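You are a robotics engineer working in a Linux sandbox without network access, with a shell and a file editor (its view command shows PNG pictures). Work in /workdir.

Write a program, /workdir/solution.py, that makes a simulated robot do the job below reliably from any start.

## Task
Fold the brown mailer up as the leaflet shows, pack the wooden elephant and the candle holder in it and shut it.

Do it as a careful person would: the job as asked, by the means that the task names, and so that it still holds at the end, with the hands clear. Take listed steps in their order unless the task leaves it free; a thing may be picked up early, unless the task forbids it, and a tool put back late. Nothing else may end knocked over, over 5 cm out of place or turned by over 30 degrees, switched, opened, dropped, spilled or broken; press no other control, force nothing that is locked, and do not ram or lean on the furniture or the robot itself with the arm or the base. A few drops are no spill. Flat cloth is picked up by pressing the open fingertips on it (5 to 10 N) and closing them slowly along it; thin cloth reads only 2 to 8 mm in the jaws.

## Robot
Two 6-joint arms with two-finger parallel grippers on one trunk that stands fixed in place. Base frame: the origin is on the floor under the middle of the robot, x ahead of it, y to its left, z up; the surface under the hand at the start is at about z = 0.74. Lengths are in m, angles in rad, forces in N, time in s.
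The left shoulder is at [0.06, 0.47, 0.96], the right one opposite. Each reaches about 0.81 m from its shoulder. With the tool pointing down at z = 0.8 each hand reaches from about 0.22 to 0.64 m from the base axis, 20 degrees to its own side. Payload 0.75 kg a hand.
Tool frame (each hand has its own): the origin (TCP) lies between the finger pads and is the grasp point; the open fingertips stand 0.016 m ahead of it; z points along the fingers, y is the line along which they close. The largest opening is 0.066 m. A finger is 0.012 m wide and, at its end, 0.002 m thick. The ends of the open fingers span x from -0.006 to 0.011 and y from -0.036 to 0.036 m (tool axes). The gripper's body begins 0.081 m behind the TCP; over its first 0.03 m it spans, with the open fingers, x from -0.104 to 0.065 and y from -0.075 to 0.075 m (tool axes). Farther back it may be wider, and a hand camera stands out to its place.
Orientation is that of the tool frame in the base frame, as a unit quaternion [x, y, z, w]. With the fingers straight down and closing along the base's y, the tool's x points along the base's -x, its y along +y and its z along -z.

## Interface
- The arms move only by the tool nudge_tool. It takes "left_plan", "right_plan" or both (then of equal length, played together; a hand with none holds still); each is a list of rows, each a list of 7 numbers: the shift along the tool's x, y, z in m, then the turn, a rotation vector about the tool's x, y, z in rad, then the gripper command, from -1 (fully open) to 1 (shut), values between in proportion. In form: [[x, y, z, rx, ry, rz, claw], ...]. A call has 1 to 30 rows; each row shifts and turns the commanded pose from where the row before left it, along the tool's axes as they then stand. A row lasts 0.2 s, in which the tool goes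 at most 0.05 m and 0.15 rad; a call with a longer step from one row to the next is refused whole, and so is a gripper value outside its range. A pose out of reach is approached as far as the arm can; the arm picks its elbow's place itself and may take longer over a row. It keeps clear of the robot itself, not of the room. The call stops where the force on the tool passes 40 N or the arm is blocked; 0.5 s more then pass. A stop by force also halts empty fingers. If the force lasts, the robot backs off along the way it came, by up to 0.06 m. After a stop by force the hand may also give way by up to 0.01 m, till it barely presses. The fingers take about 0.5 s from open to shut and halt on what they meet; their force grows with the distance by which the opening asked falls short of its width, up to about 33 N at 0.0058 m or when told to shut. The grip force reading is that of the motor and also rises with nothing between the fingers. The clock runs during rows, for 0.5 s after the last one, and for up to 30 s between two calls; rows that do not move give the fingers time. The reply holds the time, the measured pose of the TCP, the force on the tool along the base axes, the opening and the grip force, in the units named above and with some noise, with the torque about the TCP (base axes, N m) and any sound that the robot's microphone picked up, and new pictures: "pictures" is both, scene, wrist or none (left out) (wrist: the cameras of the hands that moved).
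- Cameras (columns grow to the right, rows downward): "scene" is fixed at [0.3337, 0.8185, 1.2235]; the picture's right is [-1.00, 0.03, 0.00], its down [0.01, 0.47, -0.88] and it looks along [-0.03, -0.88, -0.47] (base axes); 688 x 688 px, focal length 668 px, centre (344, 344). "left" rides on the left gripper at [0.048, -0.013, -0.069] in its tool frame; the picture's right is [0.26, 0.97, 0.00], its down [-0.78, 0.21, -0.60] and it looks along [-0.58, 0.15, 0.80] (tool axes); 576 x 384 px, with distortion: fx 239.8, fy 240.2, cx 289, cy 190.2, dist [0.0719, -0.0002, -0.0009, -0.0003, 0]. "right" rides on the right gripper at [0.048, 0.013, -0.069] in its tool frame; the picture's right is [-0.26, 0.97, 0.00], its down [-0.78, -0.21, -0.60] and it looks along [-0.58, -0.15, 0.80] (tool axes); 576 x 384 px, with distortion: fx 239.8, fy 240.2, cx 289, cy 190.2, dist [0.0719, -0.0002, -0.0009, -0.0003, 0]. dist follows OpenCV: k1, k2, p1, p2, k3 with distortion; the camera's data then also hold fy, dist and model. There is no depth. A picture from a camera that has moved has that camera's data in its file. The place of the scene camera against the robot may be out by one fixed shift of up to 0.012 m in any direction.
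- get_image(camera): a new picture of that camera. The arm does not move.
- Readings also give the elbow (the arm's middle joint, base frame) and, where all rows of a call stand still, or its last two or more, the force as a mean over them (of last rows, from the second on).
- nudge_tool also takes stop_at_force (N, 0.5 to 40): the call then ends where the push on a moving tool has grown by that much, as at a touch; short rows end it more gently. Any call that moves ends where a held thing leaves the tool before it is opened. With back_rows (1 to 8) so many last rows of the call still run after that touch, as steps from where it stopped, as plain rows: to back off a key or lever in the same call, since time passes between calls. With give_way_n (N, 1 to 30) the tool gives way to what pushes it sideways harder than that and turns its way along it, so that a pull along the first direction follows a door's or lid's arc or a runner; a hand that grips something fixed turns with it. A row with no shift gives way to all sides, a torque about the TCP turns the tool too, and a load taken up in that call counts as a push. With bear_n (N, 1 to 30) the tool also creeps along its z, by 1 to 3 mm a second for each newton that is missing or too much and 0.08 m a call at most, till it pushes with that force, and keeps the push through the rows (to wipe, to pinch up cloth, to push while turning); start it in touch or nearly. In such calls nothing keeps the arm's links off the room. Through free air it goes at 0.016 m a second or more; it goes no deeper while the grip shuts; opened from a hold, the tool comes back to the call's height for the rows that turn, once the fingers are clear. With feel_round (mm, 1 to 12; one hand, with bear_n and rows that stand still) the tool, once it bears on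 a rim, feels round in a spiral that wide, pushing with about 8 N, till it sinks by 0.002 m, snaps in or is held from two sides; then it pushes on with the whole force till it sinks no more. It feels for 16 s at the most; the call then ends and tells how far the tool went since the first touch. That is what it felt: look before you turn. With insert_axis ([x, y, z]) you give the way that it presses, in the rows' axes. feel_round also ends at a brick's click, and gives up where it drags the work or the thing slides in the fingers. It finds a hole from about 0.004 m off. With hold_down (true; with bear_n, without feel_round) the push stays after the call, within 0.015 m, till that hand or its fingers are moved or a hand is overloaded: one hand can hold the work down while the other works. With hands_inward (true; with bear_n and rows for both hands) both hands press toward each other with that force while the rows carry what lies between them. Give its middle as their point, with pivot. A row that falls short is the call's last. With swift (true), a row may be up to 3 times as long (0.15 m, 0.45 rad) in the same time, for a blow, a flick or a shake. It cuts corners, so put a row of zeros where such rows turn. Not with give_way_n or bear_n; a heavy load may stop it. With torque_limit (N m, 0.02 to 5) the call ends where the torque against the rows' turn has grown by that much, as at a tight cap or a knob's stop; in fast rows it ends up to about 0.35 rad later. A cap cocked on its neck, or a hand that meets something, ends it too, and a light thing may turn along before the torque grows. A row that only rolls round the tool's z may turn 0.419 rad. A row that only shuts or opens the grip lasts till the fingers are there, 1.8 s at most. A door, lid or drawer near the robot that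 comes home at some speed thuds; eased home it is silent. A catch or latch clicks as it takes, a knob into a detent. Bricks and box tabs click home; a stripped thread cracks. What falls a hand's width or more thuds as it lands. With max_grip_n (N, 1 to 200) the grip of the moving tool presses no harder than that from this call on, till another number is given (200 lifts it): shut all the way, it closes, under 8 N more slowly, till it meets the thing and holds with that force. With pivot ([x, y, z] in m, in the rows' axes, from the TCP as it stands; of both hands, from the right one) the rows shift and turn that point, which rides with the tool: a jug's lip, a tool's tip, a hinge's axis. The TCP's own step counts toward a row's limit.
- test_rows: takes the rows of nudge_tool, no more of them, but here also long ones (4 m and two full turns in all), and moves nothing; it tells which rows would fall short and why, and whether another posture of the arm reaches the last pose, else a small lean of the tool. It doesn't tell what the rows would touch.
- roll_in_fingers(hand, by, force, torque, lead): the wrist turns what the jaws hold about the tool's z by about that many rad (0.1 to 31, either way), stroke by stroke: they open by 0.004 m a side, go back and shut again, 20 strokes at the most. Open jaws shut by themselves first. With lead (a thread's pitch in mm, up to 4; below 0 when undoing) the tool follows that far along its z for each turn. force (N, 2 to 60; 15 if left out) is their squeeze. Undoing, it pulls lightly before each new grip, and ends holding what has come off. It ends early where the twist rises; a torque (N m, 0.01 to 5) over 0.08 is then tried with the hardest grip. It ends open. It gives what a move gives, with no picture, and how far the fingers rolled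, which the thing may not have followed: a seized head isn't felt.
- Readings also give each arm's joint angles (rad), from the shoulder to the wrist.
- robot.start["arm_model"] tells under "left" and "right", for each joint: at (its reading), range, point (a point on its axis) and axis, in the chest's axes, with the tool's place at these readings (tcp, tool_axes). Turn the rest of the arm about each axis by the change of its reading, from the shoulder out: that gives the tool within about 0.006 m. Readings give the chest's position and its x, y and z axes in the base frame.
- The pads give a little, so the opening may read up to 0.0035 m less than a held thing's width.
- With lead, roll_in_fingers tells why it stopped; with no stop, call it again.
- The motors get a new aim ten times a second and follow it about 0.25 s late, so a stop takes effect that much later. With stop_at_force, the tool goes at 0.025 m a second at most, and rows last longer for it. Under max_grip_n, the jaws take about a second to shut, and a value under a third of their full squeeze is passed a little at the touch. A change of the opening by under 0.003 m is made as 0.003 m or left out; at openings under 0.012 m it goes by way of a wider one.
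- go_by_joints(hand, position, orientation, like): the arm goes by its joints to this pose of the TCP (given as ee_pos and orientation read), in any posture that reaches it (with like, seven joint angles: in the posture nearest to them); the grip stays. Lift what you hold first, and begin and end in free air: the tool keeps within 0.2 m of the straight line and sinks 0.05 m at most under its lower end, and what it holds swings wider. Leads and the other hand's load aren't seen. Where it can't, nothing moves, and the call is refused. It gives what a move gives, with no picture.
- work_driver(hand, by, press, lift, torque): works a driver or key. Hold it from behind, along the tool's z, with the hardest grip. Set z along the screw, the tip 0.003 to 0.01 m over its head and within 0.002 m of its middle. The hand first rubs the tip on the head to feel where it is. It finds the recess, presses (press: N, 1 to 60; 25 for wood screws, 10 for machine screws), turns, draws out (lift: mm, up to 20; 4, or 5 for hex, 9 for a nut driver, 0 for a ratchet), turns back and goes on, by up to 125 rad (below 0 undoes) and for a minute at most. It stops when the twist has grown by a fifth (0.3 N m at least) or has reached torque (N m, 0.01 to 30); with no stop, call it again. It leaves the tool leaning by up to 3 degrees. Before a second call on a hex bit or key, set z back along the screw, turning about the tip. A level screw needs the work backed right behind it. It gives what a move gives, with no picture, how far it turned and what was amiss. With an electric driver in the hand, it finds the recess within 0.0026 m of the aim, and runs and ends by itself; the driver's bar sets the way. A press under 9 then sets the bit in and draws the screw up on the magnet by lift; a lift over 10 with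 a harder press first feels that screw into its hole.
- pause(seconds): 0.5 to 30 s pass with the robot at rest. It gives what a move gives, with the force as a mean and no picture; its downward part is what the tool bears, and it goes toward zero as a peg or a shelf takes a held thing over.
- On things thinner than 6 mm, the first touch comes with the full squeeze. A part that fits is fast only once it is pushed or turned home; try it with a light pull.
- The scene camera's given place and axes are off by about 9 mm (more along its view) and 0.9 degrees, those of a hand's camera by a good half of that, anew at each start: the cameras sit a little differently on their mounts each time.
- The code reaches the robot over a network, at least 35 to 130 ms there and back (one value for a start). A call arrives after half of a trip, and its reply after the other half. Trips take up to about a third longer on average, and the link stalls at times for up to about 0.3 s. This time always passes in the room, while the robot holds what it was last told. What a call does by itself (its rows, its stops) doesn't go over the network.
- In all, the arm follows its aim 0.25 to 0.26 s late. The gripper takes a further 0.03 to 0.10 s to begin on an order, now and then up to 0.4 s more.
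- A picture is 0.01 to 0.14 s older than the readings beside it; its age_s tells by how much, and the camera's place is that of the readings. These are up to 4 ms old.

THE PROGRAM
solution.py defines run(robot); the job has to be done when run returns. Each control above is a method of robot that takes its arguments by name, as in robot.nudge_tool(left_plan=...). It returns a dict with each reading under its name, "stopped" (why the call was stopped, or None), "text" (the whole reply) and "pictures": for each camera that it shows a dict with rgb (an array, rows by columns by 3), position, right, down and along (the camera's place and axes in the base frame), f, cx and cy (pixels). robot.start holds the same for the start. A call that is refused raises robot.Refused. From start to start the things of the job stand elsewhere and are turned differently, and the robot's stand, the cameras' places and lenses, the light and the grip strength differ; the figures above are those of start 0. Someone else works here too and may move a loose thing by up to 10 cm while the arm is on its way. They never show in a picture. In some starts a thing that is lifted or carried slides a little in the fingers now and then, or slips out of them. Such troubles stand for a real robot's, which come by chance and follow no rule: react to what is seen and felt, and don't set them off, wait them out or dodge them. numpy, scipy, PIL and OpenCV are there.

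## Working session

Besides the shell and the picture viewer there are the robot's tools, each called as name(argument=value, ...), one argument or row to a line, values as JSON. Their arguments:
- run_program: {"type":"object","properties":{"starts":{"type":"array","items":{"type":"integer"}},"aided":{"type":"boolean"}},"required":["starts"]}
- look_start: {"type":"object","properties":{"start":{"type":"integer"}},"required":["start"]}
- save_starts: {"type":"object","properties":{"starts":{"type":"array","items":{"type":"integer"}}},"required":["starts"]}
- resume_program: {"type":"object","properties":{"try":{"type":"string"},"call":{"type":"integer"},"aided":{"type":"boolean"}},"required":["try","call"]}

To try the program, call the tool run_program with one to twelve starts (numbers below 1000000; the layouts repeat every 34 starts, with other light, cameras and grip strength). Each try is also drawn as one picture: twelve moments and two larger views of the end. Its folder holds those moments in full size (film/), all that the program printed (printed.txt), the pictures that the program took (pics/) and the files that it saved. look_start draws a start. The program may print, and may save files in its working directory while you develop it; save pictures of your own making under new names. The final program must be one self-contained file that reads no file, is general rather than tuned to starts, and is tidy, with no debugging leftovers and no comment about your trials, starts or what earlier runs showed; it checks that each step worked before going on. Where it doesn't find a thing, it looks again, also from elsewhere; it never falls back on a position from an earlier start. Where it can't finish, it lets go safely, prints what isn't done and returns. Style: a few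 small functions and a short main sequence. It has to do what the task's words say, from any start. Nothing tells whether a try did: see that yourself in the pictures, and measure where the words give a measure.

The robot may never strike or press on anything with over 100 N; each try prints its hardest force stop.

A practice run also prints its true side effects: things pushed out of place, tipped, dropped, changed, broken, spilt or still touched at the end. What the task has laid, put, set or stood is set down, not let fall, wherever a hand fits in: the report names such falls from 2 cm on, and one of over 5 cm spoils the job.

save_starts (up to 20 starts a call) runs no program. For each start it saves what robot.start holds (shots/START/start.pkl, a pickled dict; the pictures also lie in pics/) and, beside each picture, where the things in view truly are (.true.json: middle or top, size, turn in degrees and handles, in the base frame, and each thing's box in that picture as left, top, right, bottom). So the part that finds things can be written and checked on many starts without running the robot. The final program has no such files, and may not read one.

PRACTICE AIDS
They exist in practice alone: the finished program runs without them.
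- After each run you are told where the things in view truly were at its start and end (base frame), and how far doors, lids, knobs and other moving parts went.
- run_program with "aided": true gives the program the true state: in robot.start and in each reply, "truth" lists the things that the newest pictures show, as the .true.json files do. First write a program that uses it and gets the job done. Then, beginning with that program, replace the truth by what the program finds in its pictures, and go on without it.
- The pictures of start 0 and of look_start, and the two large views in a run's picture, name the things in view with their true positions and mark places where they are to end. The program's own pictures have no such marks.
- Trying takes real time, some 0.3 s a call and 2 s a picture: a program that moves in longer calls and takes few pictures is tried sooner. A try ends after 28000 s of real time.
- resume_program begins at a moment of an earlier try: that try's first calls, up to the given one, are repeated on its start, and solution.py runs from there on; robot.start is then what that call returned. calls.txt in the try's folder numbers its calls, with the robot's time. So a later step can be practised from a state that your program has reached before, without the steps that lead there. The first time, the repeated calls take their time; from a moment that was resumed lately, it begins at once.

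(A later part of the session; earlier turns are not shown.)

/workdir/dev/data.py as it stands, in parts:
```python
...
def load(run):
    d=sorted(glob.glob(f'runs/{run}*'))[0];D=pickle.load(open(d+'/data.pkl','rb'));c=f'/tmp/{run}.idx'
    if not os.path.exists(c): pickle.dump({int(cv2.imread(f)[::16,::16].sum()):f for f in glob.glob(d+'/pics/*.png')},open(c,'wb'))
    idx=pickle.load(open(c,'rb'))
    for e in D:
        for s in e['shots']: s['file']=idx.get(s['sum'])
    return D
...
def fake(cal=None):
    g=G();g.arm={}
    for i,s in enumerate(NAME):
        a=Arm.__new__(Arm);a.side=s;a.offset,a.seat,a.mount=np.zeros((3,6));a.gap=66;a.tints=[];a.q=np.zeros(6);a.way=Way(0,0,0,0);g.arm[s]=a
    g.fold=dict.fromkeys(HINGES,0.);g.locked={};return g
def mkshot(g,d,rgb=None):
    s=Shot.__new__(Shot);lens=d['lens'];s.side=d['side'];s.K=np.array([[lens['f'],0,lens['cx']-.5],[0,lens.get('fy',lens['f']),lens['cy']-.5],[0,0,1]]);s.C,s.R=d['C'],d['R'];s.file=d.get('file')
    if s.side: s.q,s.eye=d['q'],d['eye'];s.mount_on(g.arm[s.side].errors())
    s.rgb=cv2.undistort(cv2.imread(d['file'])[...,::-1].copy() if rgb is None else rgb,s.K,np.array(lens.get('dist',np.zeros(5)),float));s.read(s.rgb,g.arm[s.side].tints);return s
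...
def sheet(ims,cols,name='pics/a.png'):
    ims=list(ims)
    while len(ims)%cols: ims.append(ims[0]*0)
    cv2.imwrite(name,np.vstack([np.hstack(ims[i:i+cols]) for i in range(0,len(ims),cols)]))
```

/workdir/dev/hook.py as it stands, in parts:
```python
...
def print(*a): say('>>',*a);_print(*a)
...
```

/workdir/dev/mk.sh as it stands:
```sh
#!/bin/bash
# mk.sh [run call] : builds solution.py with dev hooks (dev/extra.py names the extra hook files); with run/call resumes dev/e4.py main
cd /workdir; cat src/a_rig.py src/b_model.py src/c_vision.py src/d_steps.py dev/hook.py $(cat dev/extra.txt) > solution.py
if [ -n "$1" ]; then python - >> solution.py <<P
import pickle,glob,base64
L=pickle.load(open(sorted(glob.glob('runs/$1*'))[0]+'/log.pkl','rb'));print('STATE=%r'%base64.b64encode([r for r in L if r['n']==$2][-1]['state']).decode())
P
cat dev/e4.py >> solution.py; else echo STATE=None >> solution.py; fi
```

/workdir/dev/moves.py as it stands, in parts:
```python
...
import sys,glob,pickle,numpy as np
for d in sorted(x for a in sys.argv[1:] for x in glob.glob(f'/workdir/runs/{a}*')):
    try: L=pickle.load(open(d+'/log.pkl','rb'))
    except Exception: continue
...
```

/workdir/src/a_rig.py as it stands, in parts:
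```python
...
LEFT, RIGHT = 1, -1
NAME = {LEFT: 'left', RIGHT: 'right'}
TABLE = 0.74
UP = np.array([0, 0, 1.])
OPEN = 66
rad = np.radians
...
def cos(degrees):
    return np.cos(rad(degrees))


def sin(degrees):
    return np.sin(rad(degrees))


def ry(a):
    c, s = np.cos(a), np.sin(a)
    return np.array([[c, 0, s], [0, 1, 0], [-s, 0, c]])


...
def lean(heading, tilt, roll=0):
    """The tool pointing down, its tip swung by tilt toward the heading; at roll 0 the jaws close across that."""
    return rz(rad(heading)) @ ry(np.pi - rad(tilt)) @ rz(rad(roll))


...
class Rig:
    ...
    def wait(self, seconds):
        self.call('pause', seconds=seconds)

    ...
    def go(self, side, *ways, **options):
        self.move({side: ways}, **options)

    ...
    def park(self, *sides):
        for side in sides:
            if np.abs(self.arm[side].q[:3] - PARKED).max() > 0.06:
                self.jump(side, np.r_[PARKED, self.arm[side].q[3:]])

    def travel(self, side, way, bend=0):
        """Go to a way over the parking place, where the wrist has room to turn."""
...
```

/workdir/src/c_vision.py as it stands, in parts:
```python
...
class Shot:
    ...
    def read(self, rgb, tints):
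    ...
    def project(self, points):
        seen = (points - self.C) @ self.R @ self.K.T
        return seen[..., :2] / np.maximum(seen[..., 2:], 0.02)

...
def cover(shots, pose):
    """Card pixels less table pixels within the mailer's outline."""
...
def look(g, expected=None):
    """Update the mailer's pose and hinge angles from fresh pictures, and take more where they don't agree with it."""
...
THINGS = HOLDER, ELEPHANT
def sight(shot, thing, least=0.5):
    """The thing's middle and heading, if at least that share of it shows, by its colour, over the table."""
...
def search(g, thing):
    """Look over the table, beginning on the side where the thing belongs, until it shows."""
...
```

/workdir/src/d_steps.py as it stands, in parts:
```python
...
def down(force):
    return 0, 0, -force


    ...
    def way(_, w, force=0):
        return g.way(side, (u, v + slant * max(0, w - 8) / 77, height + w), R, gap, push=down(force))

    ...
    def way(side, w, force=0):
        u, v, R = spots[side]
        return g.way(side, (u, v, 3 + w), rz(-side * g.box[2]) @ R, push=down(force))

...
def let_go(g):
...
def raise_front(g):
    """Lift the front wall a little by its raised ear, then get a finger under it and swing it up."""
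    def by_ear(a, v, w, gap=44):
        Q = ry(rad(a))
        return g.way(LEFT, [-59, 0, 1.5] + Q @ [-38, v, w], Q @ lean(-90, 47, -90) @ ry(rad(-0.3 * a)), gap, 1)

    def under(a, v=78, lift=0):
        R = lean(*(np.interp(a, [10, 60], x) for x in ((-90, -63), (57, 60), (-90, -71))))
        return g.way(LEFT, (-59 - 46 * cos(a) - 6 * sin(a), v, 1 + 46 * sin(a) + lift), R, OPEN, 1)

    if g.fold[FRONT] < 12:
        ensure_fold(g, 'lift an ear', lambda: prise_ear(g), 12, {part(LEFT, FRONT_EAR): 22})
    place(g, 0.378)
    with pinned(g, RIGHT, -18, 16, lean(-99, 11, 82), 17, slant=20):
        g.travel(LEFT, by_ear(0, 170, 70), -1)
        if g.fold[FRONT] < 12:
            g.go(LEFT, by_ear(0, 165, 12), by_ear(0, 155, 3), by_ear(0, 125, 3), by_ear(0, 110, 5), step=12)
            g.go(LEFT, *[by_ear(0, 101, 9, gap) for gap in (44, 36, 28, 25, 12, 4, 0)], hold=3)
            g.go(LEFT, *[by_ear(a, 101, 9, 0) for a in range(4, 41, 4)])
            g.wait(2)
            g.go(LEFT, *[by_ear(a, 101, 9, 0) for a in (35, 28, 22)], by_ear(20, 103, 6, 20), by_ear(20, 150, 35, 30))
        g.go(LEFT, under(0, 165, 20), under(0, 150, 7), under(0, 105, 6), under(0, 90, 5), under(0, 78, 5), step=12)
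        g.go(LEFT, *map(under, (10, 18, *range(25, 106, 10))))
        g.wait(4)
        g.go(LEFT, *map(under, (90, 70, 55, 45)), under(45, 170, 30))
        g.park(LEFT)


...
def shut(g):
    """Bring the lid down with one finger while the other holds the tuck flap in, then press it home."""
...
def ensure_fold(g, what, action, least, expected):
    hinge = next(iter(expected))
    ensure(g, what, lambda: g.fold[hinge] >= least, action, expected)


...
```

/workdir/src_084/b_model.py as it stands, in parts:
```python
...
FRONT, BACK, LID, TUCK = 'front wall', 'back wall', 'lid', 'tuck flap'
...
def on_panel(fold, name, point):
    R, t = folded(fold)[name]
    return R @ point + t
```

resume_program(
  try="084_start57",
  call=579,
  aided=true,
)

```text
start 57: the program ran to its end; ended at 1506 s after 310 calls; force stops 0; side effects: none; picture: runs/087_start57/film.png
truly, at the start (base frame, m): brown mailer middle [0.252, 0.005, 0.741], turned -78.0 degrees; wooden elephant middle [0.315, 0.352, 0.748], turned 28.0 degrees; brown mailer inside top [0.256, 0.006, 0.743], turned -78.0 degrees; candle holder middle [0.31, -0.289, 0.75], turned -109.0 degrees; brown mailer left lid wing middle [0.404, 0.146, 0.741], turned to 0.0 degrees (shut 90.0, open 0.0); brown mailer left back ear middle [0.314, 0.138, 0.741], turned to 0.0 degrees (shut 90.0, open 0.0); brown mailer right back ear middle [0.363, -0.089, 0.741], turned to 0.0 degrees (shut 90.0, open 0.0); brown mailer right inner wall middle [0.293, -0.181, 0.741], turned to 0.0 degrees (shut 90.0, open 0.0); brown mailer right wall top middle [0.286, -0.149, 0.741], turned to 0.0 degrees (shut 90.0, open 0.0); brown mailer right outer wall middle [0.279, -0.116, 0.741], turned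 to -0.0 degrees (shut 90.0, open 0.0); brown mailer lid middle [0.426, 0.043, 0.741], turned to -0.0 degrees (shut 90.0, open 0.0); brown mailer left wall top middle [0.218, 0.16, 0.741], turned to 0.0 degrees (shut 90.0, open 0.0); brown mailer right lid wing middle [0.449, -0.059, 0.741], turned to 0.0 degrees (shut 90.0, open 0.0); brown mailer left outer wall middle [0.226, 0.126, 0.741], turned to -0.0 degrees (shut 90.0, open 0.0); brown mailer left inner wall middle [0.211, 0.192, 0.741], turned to 0.0 degrees (shut 90.0, open 0.0); brown mailer back wall middle [0.34, 0.024, 0.741], turned to -0.0 degrees (shut 90.0, open 0.0)
truly, at the end (base frame, m): brown mailer middle [0.361, -0.013, 0.741], turned -89.0 degrees; brown mailer right wall top middle [0.363, -0.104, 0.803], turned to 87.3 degrees (shut 90.0, open 0.0); brown mailer left wall top middle [0.36, 0.077, 0.803], turned to 88.6 degrees (shut 90.0, open 0.0); brown mailer right outer wall middle [0.363, -0.107, 0.772], turned to 89.6 degrees (shut 90.0, open 0.0); brown mailer right inner wall middle [0.363, -0.1, 0.773], turned to 92.1 degrees (shut 90.0, open 0.0); brown mailer left lid wing middle [0.36, 0.068, 0.778], turned to 92.2 degrees (shut 90.0, open 0.0); brown mailer left outer wall middle [0.36, 0.08, 0.772], turned to 89.5 degrees (shut 90.0, open 0.0); brown mailer left inner wall middle [0.36, 0.073, 0.773], turned to 90.7 degrees (shut 90.0, open 0.0); brown mailer lid middle [0.362, -0.013, 0.8], turned to 91.4 degrees (shut 90.0, open 0.0); brown mailer back wall middle [0.42, -0.012, 0.772], turned to 90.9 degrees (shut 90.0, open 0.0); brown mailer front wall middle [0.302, -0.015, 0.772], turned to 89.4 degrees (shut 90.0, open 0.0); mailer leaflet middle [0.686, 0.081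, 0.873], turned -96.0 degrees
truly, parts that move: brown mailer left lid wing turns from 90 (shut) to 0 (open) degrees: 0 at the start, -3.2 to 157.1 on the way, 92.2 at the end; brown mailer left back ear turns from 90 (shut) to 0 (open) degrees: 0 at the start, 0 to 89.5 on the way, 89.5 at the end; brown mailer right back ear turns from 90 (shut) to 0 (open) degrees: 0 at the start, 0 to 89.6 on the way, 89.5 at the end; brown mailer right inner wall turns from 90 (shut) to 0 (open) degrees: 0 at the start, 0 to 92.1 on the way, 92.1 at the end; brown mailer right wall top turns from 90 (shut) to 0 (open) degrees: 0 at the start, 0 to 87.3 on the way, 87.3 at the end; brown mailer right outer wall turns from 90 (shut) to 0 (open) degrees: -0 at the start, -0 to 89.6 on the way, 89.6 at the end; brown mailer lid turns from 90 (shut) to 0 (open) degrees: -0 at the start, -1 to 91.4 on the way, 91.4 at the end; brown mailer left wall top turns from 90 (shut) to 0 (open) degrees: 0 at the start, 0 to 88.7 on the way, 88.6 at the end
pack the wooden elephant: the wooden elephant has slipped out
```

```bash
cd /workdir; cut -c1-200 runs/087*/out.txt | grep -v "left the tool"; grep -E "pack:|lower" runs/087*/all.txt | cut -c1-130 | grep "|[lr]" | tail -16
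```

```text
elephant put ('candle', [0.308, -0.45, 0.75], -109.0) ('wooden', [0.379, 0.142, 0.748], -11.0)
holder put ('candle', [0.223, -0.306, 0.75], -115.0) ('wooden', [0.379, 0.142, 0.748], -11.0)
#633 sight candle -1 None err None
#639 sight candle 1 None err None
#644 sight candle -1 None err None
#685 look q85 384 0 1  
>> pack the wooden elephant: the wooden elephant has slipped out
#725 look q88 384 1 1  
#754 look q89 383 4 0  
end ('candle', [0.381, -0.028, 0.753], 27.0) ('wooden', [0.38, 0.036, 0.751], 179.0)
#768 look q80 360 -1 0   F=90
#786 look q86 361 0 0   rw=93
#799 look q88 361 -1 0   F=90
#813 look q91 361 1 1   F=90
#831 look q87 362 1 0   tk=61
#849 look q88 362 0 1   lw=89/92
#862 look q91 361 0 0   F=90
#889 look q86 365 -14 1   lid=86/91 tk=80/88
real time 888 sim [1506.1]
#670 lower:1143 |r e[-1 -2 -2] F[-2 -1  3] w52  || 
#671 lower:1143 |r e[-1 -1  0] F[-4 -5  3] w52  || 
#672 pack:1233 |r e[0 0 0] F[-2 -2  3] w60  || 
#673 pack:1234 |r e[0 1 1] F[ 0  2 -5] w60  || 
#694 lower:1143 |l e[-2  0 -1] F[1 0 3] w10  || 
#707 lower:1143 |l e[0 0 0] F[2 0 3] w66  || 
#709 pack:1223 |l e[ 35 141 -59] F[ 1 -1  0] w13 stopped in row 5 (left hand): the held thing left the tool; the commanded pose is
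#710 pack:1223 |l e[ -2  52 -57] F[-6  6  2] w0 |r e[-3 -2 -1] F[1 0 0] w66  || 
#711 pack:1223 |l e[-2  3 -1] F[-1  2 -5] w0 |r e[-3 -2 -1] F[ 1  0 -1] w66  || 
#736 lower:1143 |l e[0 0 0] F[ 2 -2  3] w66  || 
#738 pack:1223 |l e[ -3  79 -57] F[-5  6  2] w43  || 
#739 pack:1223 |l e[-1  0  1] F[-1  2 -6] w43  || 
#740 lower:1143 |l e[ 0  2 -1] F[ 0 -1  3] w43  || 
#741 lower:1143 |l e[0 1 0] F[1 0 5] w43  || 
#742 pack:1233 |l e[0 1 0] F[ 1 -1 -1] w51  || B=90
#743 pack:1234 |l e[-1 -1  3] F[ 0  0 -5] w51  || 
```

```bash
cd /workdir; sed -i 's/(44, 36, 28, 25, 12, 4, 0)/(44, 36, 28, 20, 12, 4, 0)/' src/d_steps.py; cat > dev/cover.py <<'E'
# cover.py : which search view first shows a whole thing at each place on the table
exec(open('/workdir/dev/data.py').read())
D=load('084_start57');g=fake();S={s:[mkshot(g,d) for e in D[:6] for d in e['shots'] if d['side']==s and d['file']][:16] for s in NAME}
free={s:cv2.erode((np.max([x.rgb.max(2) for x in S[s]],0)>110).astype('u1'),np.ones((5,5))) for s in NAME}
src=open('src/c_vision.py').read();views=eval(re.search(r'def search.*?for view in (.*?):\n',src,re.S).group(1))
def sees(side,view,spot):
    x,y,h,hd,t=view;R=lean(hd*side,t);p=np.array([x,y*side,h])/1000+TABLE*UP+R@[-.048,0,.069];s=S[side][0];s.C,s.R=p+R@s.eye[0],R@s.eye[1]
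    P=np.array([[*(spot+.03*np.array([cos(a),sin(a)])),TABLE+.01] for a in range(0,360,45)]);px=s.project(P).round().astype(int)
    hid=(P[:,0]+(s.C[0]-P[:,0])*.09/(s.C[2]-.74))<.175
    return all(0<=u<576 and 0<=v<384 and free[side][v,u] for u,v in px) and not hid.any()
for x in np.arange(.57,.2,-.03):
    print('%.2f'%x,''.join(next((str(i+1) for i,v in enumerate(views) for side in NAME if sees(side,v,np.array([x,y]))),'.') for y in np.arange(.6,-.61,-.02)))
E
python dev/cover.py
```

```text
0.57 ..111111112222222222111111111111111111111122222222211111111..
0.54 ..111111112222222211111111111111111111111111222222221111111..
0.51 ..111111112222221111111111111111111111111111112222211111111..
0.48 ..211111111111111111111111111111111111111111111111111111112..
0.45 .22111111111111111111111111111111111111111111111111111111122.
0.42 .22111111111111111111111111111111111111111111111111111111122.
0.39 .22211111111111111111111111111111111111111111111111111111222.
0.36 .22211111111111111111111111111111111111111111111111111111222.
0.33 3222111111111111111111111111111111111111111111111111111112223
0.30 2222211111111111111111111111111111111111111111111111111122222
0.27 2222211111222221111111111111111111111111111111222221111122222
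0.24 2222221112222222222111111111111111111111112222222222111222222
0.21 2222221111222222222211111111111111111111122222222221111222222
```

```bash
cd /workdir; python - <<'E'
exec(open('/workdir/dev/data.py').read())
ims=[]
for run,ns in ('087',(633,644,649)),('085',(674,684,689)):
    D=load(run);g=fake()
    for e in D:
        if e['kind']=='thing' and ns[0]<=e['n']<=ns[-1]+1 and e['n']!=ns[0]+5 and e['n']!=ns[0]+6:
            s=mkshot(g,e['shots'][0]);t=[t for t in THINGS if t.name==e['name']][0];print(run,e['n'],s.side,sight(s,t),sight(s,t,0.05));ims.append(s.rgb[...,::-1])
sheet(ims,3)
E
```

```text
087 633 -1 None (array([ 0.25, -0.28]), np.float64(105.27696916433683))
087 644 -1 None None
087 649 1 (array([ 0.22, -0.32]), np.float64(77.67005203345191)) (array([ 0.22, -0.32]), np.float64(77.67005203345191))
085 674 1 None (array([0.22, 0.39]), np.float64(-132.3011694636871))
085 684 1 None None
085 689 -1 (array([0.26, 0.39]), np.float64(95.85890573354722)) (array([0.26, 0.39]), np.float64(95.85890573354722))
```

View /workdir/pics/a.png

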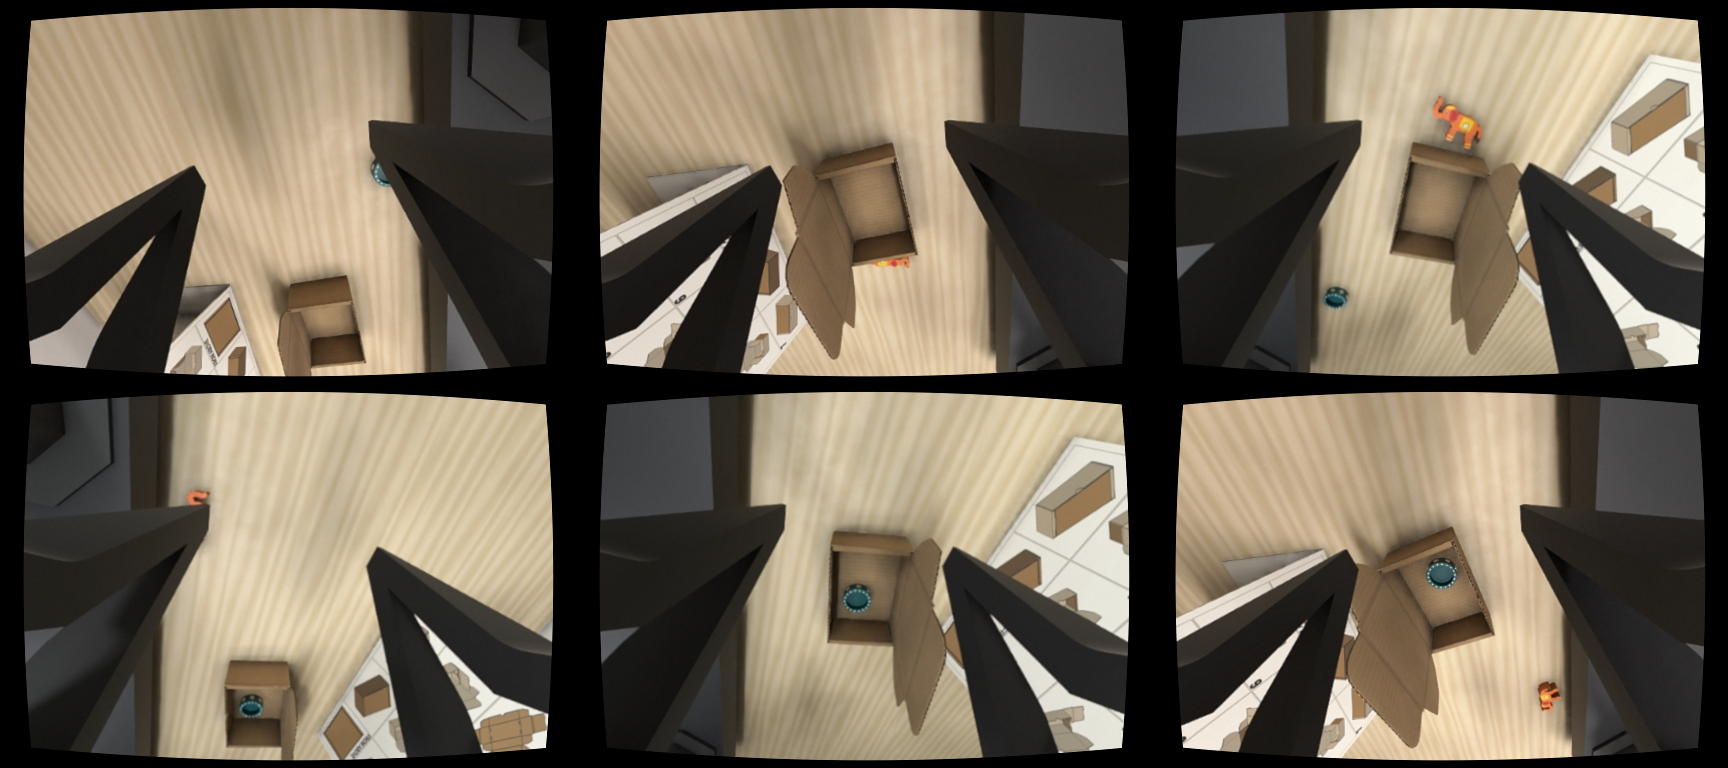

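```bash
cd /workdir; cat > dev/e4.py <<'E'
def main(g):
    for s in NAME: g.arm[s].tints=[]
    def on_lid(lid, back, tilt, gap, force=0, shift=(0, 0, 0)):
        at = on_panel({BACK: 90, LID: lid}, LID, (234.6 - back, 22, -1.5)) + shift
        return g.way(LEFT, at, ry(-rad(tilt)) @ lean(-90, 30), gap, 1, down(force), (8.5, 0, 16))
    def astride(lid, tuck, back, ahead, force=5, spare=0, off=0):
        fold = {BACK: 90, LID: lid, TUCK: tuck}
        span = on_panel(fold, LID, (234.6 - back, 0, -1.5)) - on_panel(fold, TUCK, (234.6 + ahead, 0, -1.5))
        tilt, gap = np.degrees(np.arctan2(span[2], span[0])), np.linalg.norm(span)
        shift = span / gap * spare / 2 + ([0, 0.6, 0] - ry(-rad(tilt)) @ lean(-90, 30)[:, 2]) * off
        return on_lid(lid, back, tilt, min(OPEN, gap + spare), force, shift)
    let_go(g)
    first=(0,90,24,42)
    g.travel(LEFT, astride(*first, 0, 16, 65), 1)
    g.go(LEFT, astride(*first, 0, 16, 40), astride(*first, 3, 16), astride(*first, 3))
    g.go(LEFT, astride(15,95,32,42),on_lid(30,44,25,OPEN,3),on_lid(45,44,10,OPEN,3),on_lid(60,44,10,OPEN,4),on_lid(75,44,10,OPEN,5),on_lid(90,44,10,OPEN,10),step=8)
    g.wait(6)
    g.go(LEFT, on_lid(90, 44, 10, OPEN), on_lid(90, 44, 10, OPEN, shift=70 * UP));g.park(LEFT);g.wait(3)
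    look(g,{LID: 90, TUCK: 88})
    ensure_fold(g, 'shut the lid', lambda: shut(g), 82, {LID: 90, TUCK: 88})
E
dev/mk.sh 084_start57 731
```

```text
(no output)
```

resume_program(
  try="084_start57",
  call=731,
  aided=true,
)

```text
start 57: the program ran to its end; ended at 1416 s after 90 calls; force stops 0; side effects: none; picture: runs/088_start57/film.png
truly, at the start (base frame, m): brown mailer middle [0.252, 0.005, 0.741], turned -78.0 degrees; wooden elephant middle [0.315, 0.352, 0.748], turned 28.0 degrees; brown mailer inside top [0.256, 0.006, 0.743], turned -78.0 degrees; candle holder middle [0.31, -0.289, 0.75], turned -109.0 degrees; brown mailer left lid wing middle [0.404, 0.146, 0.741], turned to 0.0 degrees (shut 90.0, open 0.0); brown mailer left back ear middle [0.314, 0.138, 0.741], turned to 0.0 degrees (shut 90.0, open 0.0); brown mailer right back ear middle [0.363, -0.089, 0.741], turned to 0.0 degrees (shut 90.0, open 0.0); brown mailer right inner wall middle [0.293, -0.181, 0.741], turned to 0.0 degrees (shut 90.0, open 0.0); brown mailer right wall top middle [0.286, -0.149, 0.741], turned to 0.0 degrees (shut 90.0, open 0.0); brown mailer right outer wall middle [0.279, -0.116, 0.741], turned to -0.0 degrees (shut 90.0, open 0.0); brown mailer lid middle [0.426, 0.043, 0.741], turned to -0.0 degrees (shut 90.0, open 0.0); brown mailer left wall top middle [0.218, 0.16, 0.741], turned to 0.0 degrees (shut 90.0, open 0.0); brown mailer right lid wing middle [0.449, -0.059, 0.741], turned to 0.0 degrees (shut 90.0, open 0.0); brown mailer left outer wall middle [0.226, 0.126, 0.741], turned to -0.0 degrees (shut 90.0, open 0.0); brown mailer left inner wall middle [0.211, 0.192, 0.741], turned to 0.0 degrees (shut 90.0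, open 0.0); brown mailer back wall middle [0.34, 0.024, 0.741], turned to -0.0 degrees (shut 90.0, open 0.0)
truly, at the end (base frame, m): brown mailer middle [0.36, -0.015, 0.741], turned -99.0 degrees; candle holder middle [0.36, -0.038, 0.753], turned 21.0 degrees; brown mailer right wall top middle [0.345, -0.104, 0.803], turned to 87.2 degrees (shut 90.0, open 0.0); brown mailer left wall top middle [0.374, 0.074, 0.803], turned to 87.5 degrees (shut 90.0, open 0.0); brown mailer left lid wing middle [0.371, 0.064, 0.787], turned to 94.7 degrees (shut 90.0, open 0.0); brown mailer right outer wall middle [0.345, -0.108, 0.772], turned to 89.5 degrees (shut 90.0, open 0.0); brown mailer lid middle [0.362, -0.016, 0.809], turned to 83.0 degrees (shut 90.0, open 0.0); brown mailer left outer wall middle [0.375, 0.077, 0.772], turned to 89.5 degrees (shut 90.0, open 0.0); brown mailer tuck flap middle [0.305, -0.006, 0.789], turned to 95.4 degrees (shut 90.0, open 0.0); brown mailer back wall middle [0.418, -0.025, 0.772], turned to 90.1 degrees (shut 90.0, open 0.0); brown mailer front wall middle [0.301, -0.006, 0.772], turned to 89.3 degrees (shut 90.0, open 0.0); mailer leaflet middle [0.686, 0.081, 0.873], turned -96.0 degrees
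truly, parts that move: brown mailer left lid wing turns from 90 (shut) to 0 (open) degrees: 0 at the start, -3.2 to 160.3 on the way, 94.7 at the end; brown mailer left back ear turns from 90 (shut) to 0 (open) degrees: 0 at the start, 0 to 89.5 on the way, 89.5 at the end; brown mailer right back ear turns from 90 (shut) to 0 (open) degrees: 0 at the start, 0 to 89.6 on the way, 89.5 at the end; brown mailer right inner wall turns from 90 (shut) to 0 (open) degrees: 0 at the start, 0 to 92.1 on the way, 92.1 at the end; brown mailer right wall top turns from 90 (shut) to 0 (open) degrees: 0 at the start, 0 to 87.3 on the way, 87.2 at the end; brown mailer right outer wall turns from 90 (shut) to 0 (open) degrees: -0 at the start, -0 to 89.6 on the way, 89.5 at the end; brown mailer lid turns from 90 (shut) to 0 (open) degrees: -0 at the start, -0.8 to 83.2 on the way, 83 at the end; brown mailer left wall top turns from 90 (shut) to 0 (open) degrees: 0 at the start, 0 to 88.7 on the way, 87.5 at the end
```

```bash
cd /workdir; grep -E "look q|\|[lr]|>>|Unfin" runs/088*/all.txt | cut -c1-170 | head -70
```

```text
#732 let_go:910 |r e[-25   1 110] F[ 2  1 -5] w23  || 
#741 look:706 |r e[1 1 1] F[-3 -2  1] w66  || 
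#744 look q90 360 1 0   F=90
#747 main:1536 |l e[ 0  2 -2] F[-7  7  2] w51  || lid=5 tk=87
#748 main:1537 |l e[ 7 -4 25] F[-2  9 34] w66  || lid=20 tk=82
#750 main:1539 |l e[ 0  1 -2] F[-1  0 -6] w66  || lid=9 tk=64
#767 look q89 313 -8 0   lid=10 tk=50/52
#770 take_front:872 |l e[0 0 0] F[-3  9  0] w26  || 
#771 take_front:874 |l e[  4 -11  24] F[-4  2 22] w27  || F=86 B=84 lid=25 lw=98
#772 take_front:875 |l e[15 -9 27] F[ 1  5 20] w3  || lid=22
#773 take_front:887 |l e[  1 -20  36] F[-8 -3 30] w2  || 
#774 take_front:889 |l e[ 2 -3  4] F[ 3 -8 10] w3  || lid=19 lw=101
#782 look q73,74 360 -25 -6 E[-2  1 -1] tilt 6 F=90/85 lid=7/20 lw=110/101
#783 let_go:910 |l e[1 0 1] F[ 6 -9 -1] w23  || F=89 lid=7 lw=94 tk=50
#787 look:706 |l e[0 1 0] F[0 0 1] w66  || 
#795 look q83 365 -4 -10   F=90 tk=61/50 lw=110/94
#798 shut:1317 |l e[ 1  1 -1] F[ 17 -13   1] w52  || lid=12 tk=81
#799 shut:1318 |l e[-1  1  0] F[ 6 -7  1] w39  || lid=56 tk=117
#800 shut:1319 |l e[-1  1 -3] F[-5  5  3] w44  || lid=74 tk=101
#801 shut:1320 |l e[-1  3 -6] F[ 6 -5  0] w66  || lid=80 tk=98
#802 shut:1324 |l e[2 0 6] F[ 0  6 20] w66  || 
#804 shut:1326 |l e[ 0  0 -1] F[ 0  0 -6] w66  || 
#821 look q95 363 -16 -9   lid=83 tk=105/95 lw=110/95
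```

```bash
cd /workdir; cat > dev/packed.py <<'E'
# packed.py runs : the things' places in the mailer's frame after packing and at the last sight, and the lag when the lid is pressed
import sys,glob,pickle,numpy as np
for d in sorted(x for a in sys.argv[1:] for x in glob.glob(f'/workdir/runs/{a}*')):
    L=pickle.load(open(d+'/log.pkl','rb'));o=[]
    for n in('wooden elephant','candle holder'):
        P=[]
        for r in L:
            T={t['name']:t for t in r['reply'].get('truth',[])}
            if n in T and 'brown mailer' in T and r['tag'].startswith(('look','fold_','shut','take_f','let_go','hold_f')):
                m=T['brown mailer'];a=np.radians(m['yaw']+90);z=complex(*np.subtract(T[n]['centre'],m['centre'])[:2])*np.exp(-1j*a)*1000
                if abs(z.imag)<90: P.append('%.0f,%.0f'%(z.real,z.imag)+(',%.0f'%((T[n]['yaw']-m['yaw'])%180-90) if n[0]=='w' else ''))
        if P: o.append(f'{n[0]} {P[0]} > {P[-1]}')
    A=[l for l in open(d+'/all.txt') if ' shut:' in l and '|l' in l]
    print(d[-11:],*o,A[-2].split('|l')[1][:26] if len(A)>1 else '',sep=' | ')
E
python dev/packed.py 071 074 077 079 084 087 088
```

```text
/071_start0 | w 2,39,3 > 1,42,3 | c 0,-30 > 1,-31 |  e[-1  2 -4] F[ 0  2 17] w
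/071_start1 | w -1,31,2 > -1,33,1 | c 5,-29 > 4,-29 |  e[-1  3 -3] F[-3  8 18] w
071_start10 | w 2,30,-1 > 2,33,0 | c 1,-29 > 1,-29 |  e[-1  3 -4] F[ 0  2 15] w
071_start11 | w 1,38,3 > 0,40,4 | c 3,-28 > 4,-29 |  e[-3  3 -4] F[-1  2 13] w
071_start12 | w 2,39,4 > -0,42,4 | c 3,-30 > 3,-32 |  e[ 0  2 -3] F[ 0  4 17] w
071_start13 | 
071_start14 | 
/071_start2 | w 3,37,2 > 3,39,2 | c 2,-30 > 4,-32 |  e[-3  5 -4] F[-1  5 14] w
071_start25 | 
/071_start3 | w -1,32,-1 > -1,35,-1 | c 2,-29 > 5,-30 |  e[ 0  2 -4] F[-2  5 16] w
/071_start8 | w 5,37,1 > 3,39,2 | c 5,-29 > 5,-33 |  e[ 0  3 -2] F[-4  8 18] w
/071_start9 | w -0,38,3 > -0,40,4 | c 1,-30 > 2,-30 |  e[ 0  1 -3] F[-1  4 17] w
074_start13 | w 2,38,1 > -1,39,1 | c 4,-29 > 2,-29 |  e[ 0  1 -3] F[-4  6 19] w
074_start14 | w 2,30,0 > 3,31,0 | c -1,-30 > 0,-30 |  e[-1  4 -3] F[ 1  3 15] w
074_start15 | w 1,39,3 > -1,41,2 | c 3,-29 > 3,-30 |  e[ 0  3 -3] F[ 1  3 17] w
074_start16 | 
074_start17 | w -1,41,3 > -1,44,3 | c 4,-28 > 5,-29 |  e[-1  2 -4] F[-1  4 15] w
074_start18 | w -1,37,3 > -1,39,3 | c 4,-26 > 5,-27 |  e[ 1  1 -3] F[ 0  2 19] w
074_start19 | 
074_start25 | w 0,32,3 > 0,34,2 | c 1,-30 > 4,-31 |  e[-2  4 -3] F[-1  2 15] w
077_start16 | w 7,38,3 > 7,39,2 | c 0,-29 > 1,-32 |  e[ 0  2 -4] F[ 1  2 16] w
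077_start19 | w 7,31,-1 > 7,32,-1 | c 4,-31 > 5,-31 | 
077_start20 | w 3,38,5 > 2,39,4 | c -1,-29 > -1,-28 |  e[-3  4 -5] F[ 0  3 13] w
077_start21 | w 4,39,0 > 3,40,1 | c 1,-27 > 3,-29 |  e[-2  4 -3] F[ 1  1 16] w
077_start22 | w 1,40,2 > -1,42,2 | c 5,-28 > 4,-29 |  e[-1  2 -3] F[ 0  4 17] w
077_start23 | w 3,33,-1 > 4,36,-1 | c 3,-29 > 3,-29 |  e[-1  2 -3] F[ 0  3 16] w
077_start24 | w 3,31,-2 > 1,33,-3 | c 5,-28 > 5,-28 |  e[ 0  1 -3] F[-2  6 18] w
077_start26 | w 2,31,0 > 1,34,0 | c 1,-29 > 2,-29 |  e[-1  4 -3] F[-2  6 18] w
079_start19 | w 3,33,1 > 1,36,0 | c 5,-27 > 2,-29 |  e[ 0  3 -4] F[-3  6 16] w
079_start21 | w 1,38,1 > 1,40,1 | c 2,-30 > 2,-33 |  e[-1  3 -2] F[ 0  2 16] w
079_start24 | w 2,31,1 > 0,32,1 | c 4,-28 > 3,-31 |  e[ 0  1 -3] F[ 0  4 17] w
079_start27 | w 0,39,3 > -2,42,3 | c 6,-29 > 6,-31 |  e[-1  4 -3] F[ 0  4 16] w
079_start28 | w 2,37,0 > -0,38,0 | c 2,-29 > 1,-33 |  e[ 0  3 -3] F[-1  6 18] w
079_start29 | w 6,30,-2 > 4,32,-2 | c 1,-31 > 1,-32 |  e[-3  4 -5] F[ 0  4 14] w
079_start30 | w 0,39,4 > -1,42,3 | c 2,-28 > 2,-30 |  e[ 0  2 -4] F[-1  4 18] w
079_start31 | 
079_start32 | w 0,30,1 > -1,32,0 | c 5,-30 > 3,-31 |  e[-3  5 -3] F[-1  2 15] w
079_start33 | w 1,32,-1 > 0,34,-2 | c 2,-30 > 1,-32 |  e[ 0  3 -5] F[ 1  2 15] w
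084_start31 | w 2,39,4 > 3,42,4 | c 5,-32 > 6,-33 |  e[-2  3 -4] F[ 0  4 13] w
084_start35 | w 5,31,-1 > 2,34,-1 | c 0,-30 > -1,-34 |  e[ 0  3 -2] F[-3  7 18] w
084_start37 | w 1,31,0 > 1,34,0 | c 3,-28 > 2,-29 |  e[-2  3 -4] F[-3  5 13] w
084_start40 | w 5,36,0 > 3,38,0 | c 1,-30 > 2,-32 |  e[-2  4 -3] F[ 0  3 14] w
084_start42 | w 5,37,5 > 2,39,5 | c 3,-26 > 0,-29 |  e[-1  4 -3] F[ 1  2 16] w
084_start45 | w 0,37,3 > 1,39,3 | c 5,-30 > 5,-31 |  e[-3  4 -4] F[ 0  3 15] w
084_start48 | w 1,31,-1 > 1,34,-1 | c 2,-28 > 2,-29 |  e[-2  4 -4] F[ 1  2 15] w
084_start54 | w 2,38,2 > -2,41,3 | c 4,-29 > 2,-31 |  e[ 0  4 -4] F[ 0  3 18] w
084_start57 | w 2,32,0 > 2,34,0 | c 3,-29 > 3,-30 |  e[-1  2 -4] F[ 0  3 17] w
084_start66 | w 2,32,-3 > 1,35,-3 | c 0,-28 > 0,-29 |  e[ 0  3 -3] F[-3  8 17] w
087_start57 | w 1,32,-1 > -0,33,-1 | c 0,-30 > 0,-34 |  e[ 0  2 -4] F[-1  4 16] w
088_start57 | w 2,32,-2 > 4,50,-2 | c 4,-31 > 4,-23 |  e[2 0 6] F[ 0  6 20] w66 
```

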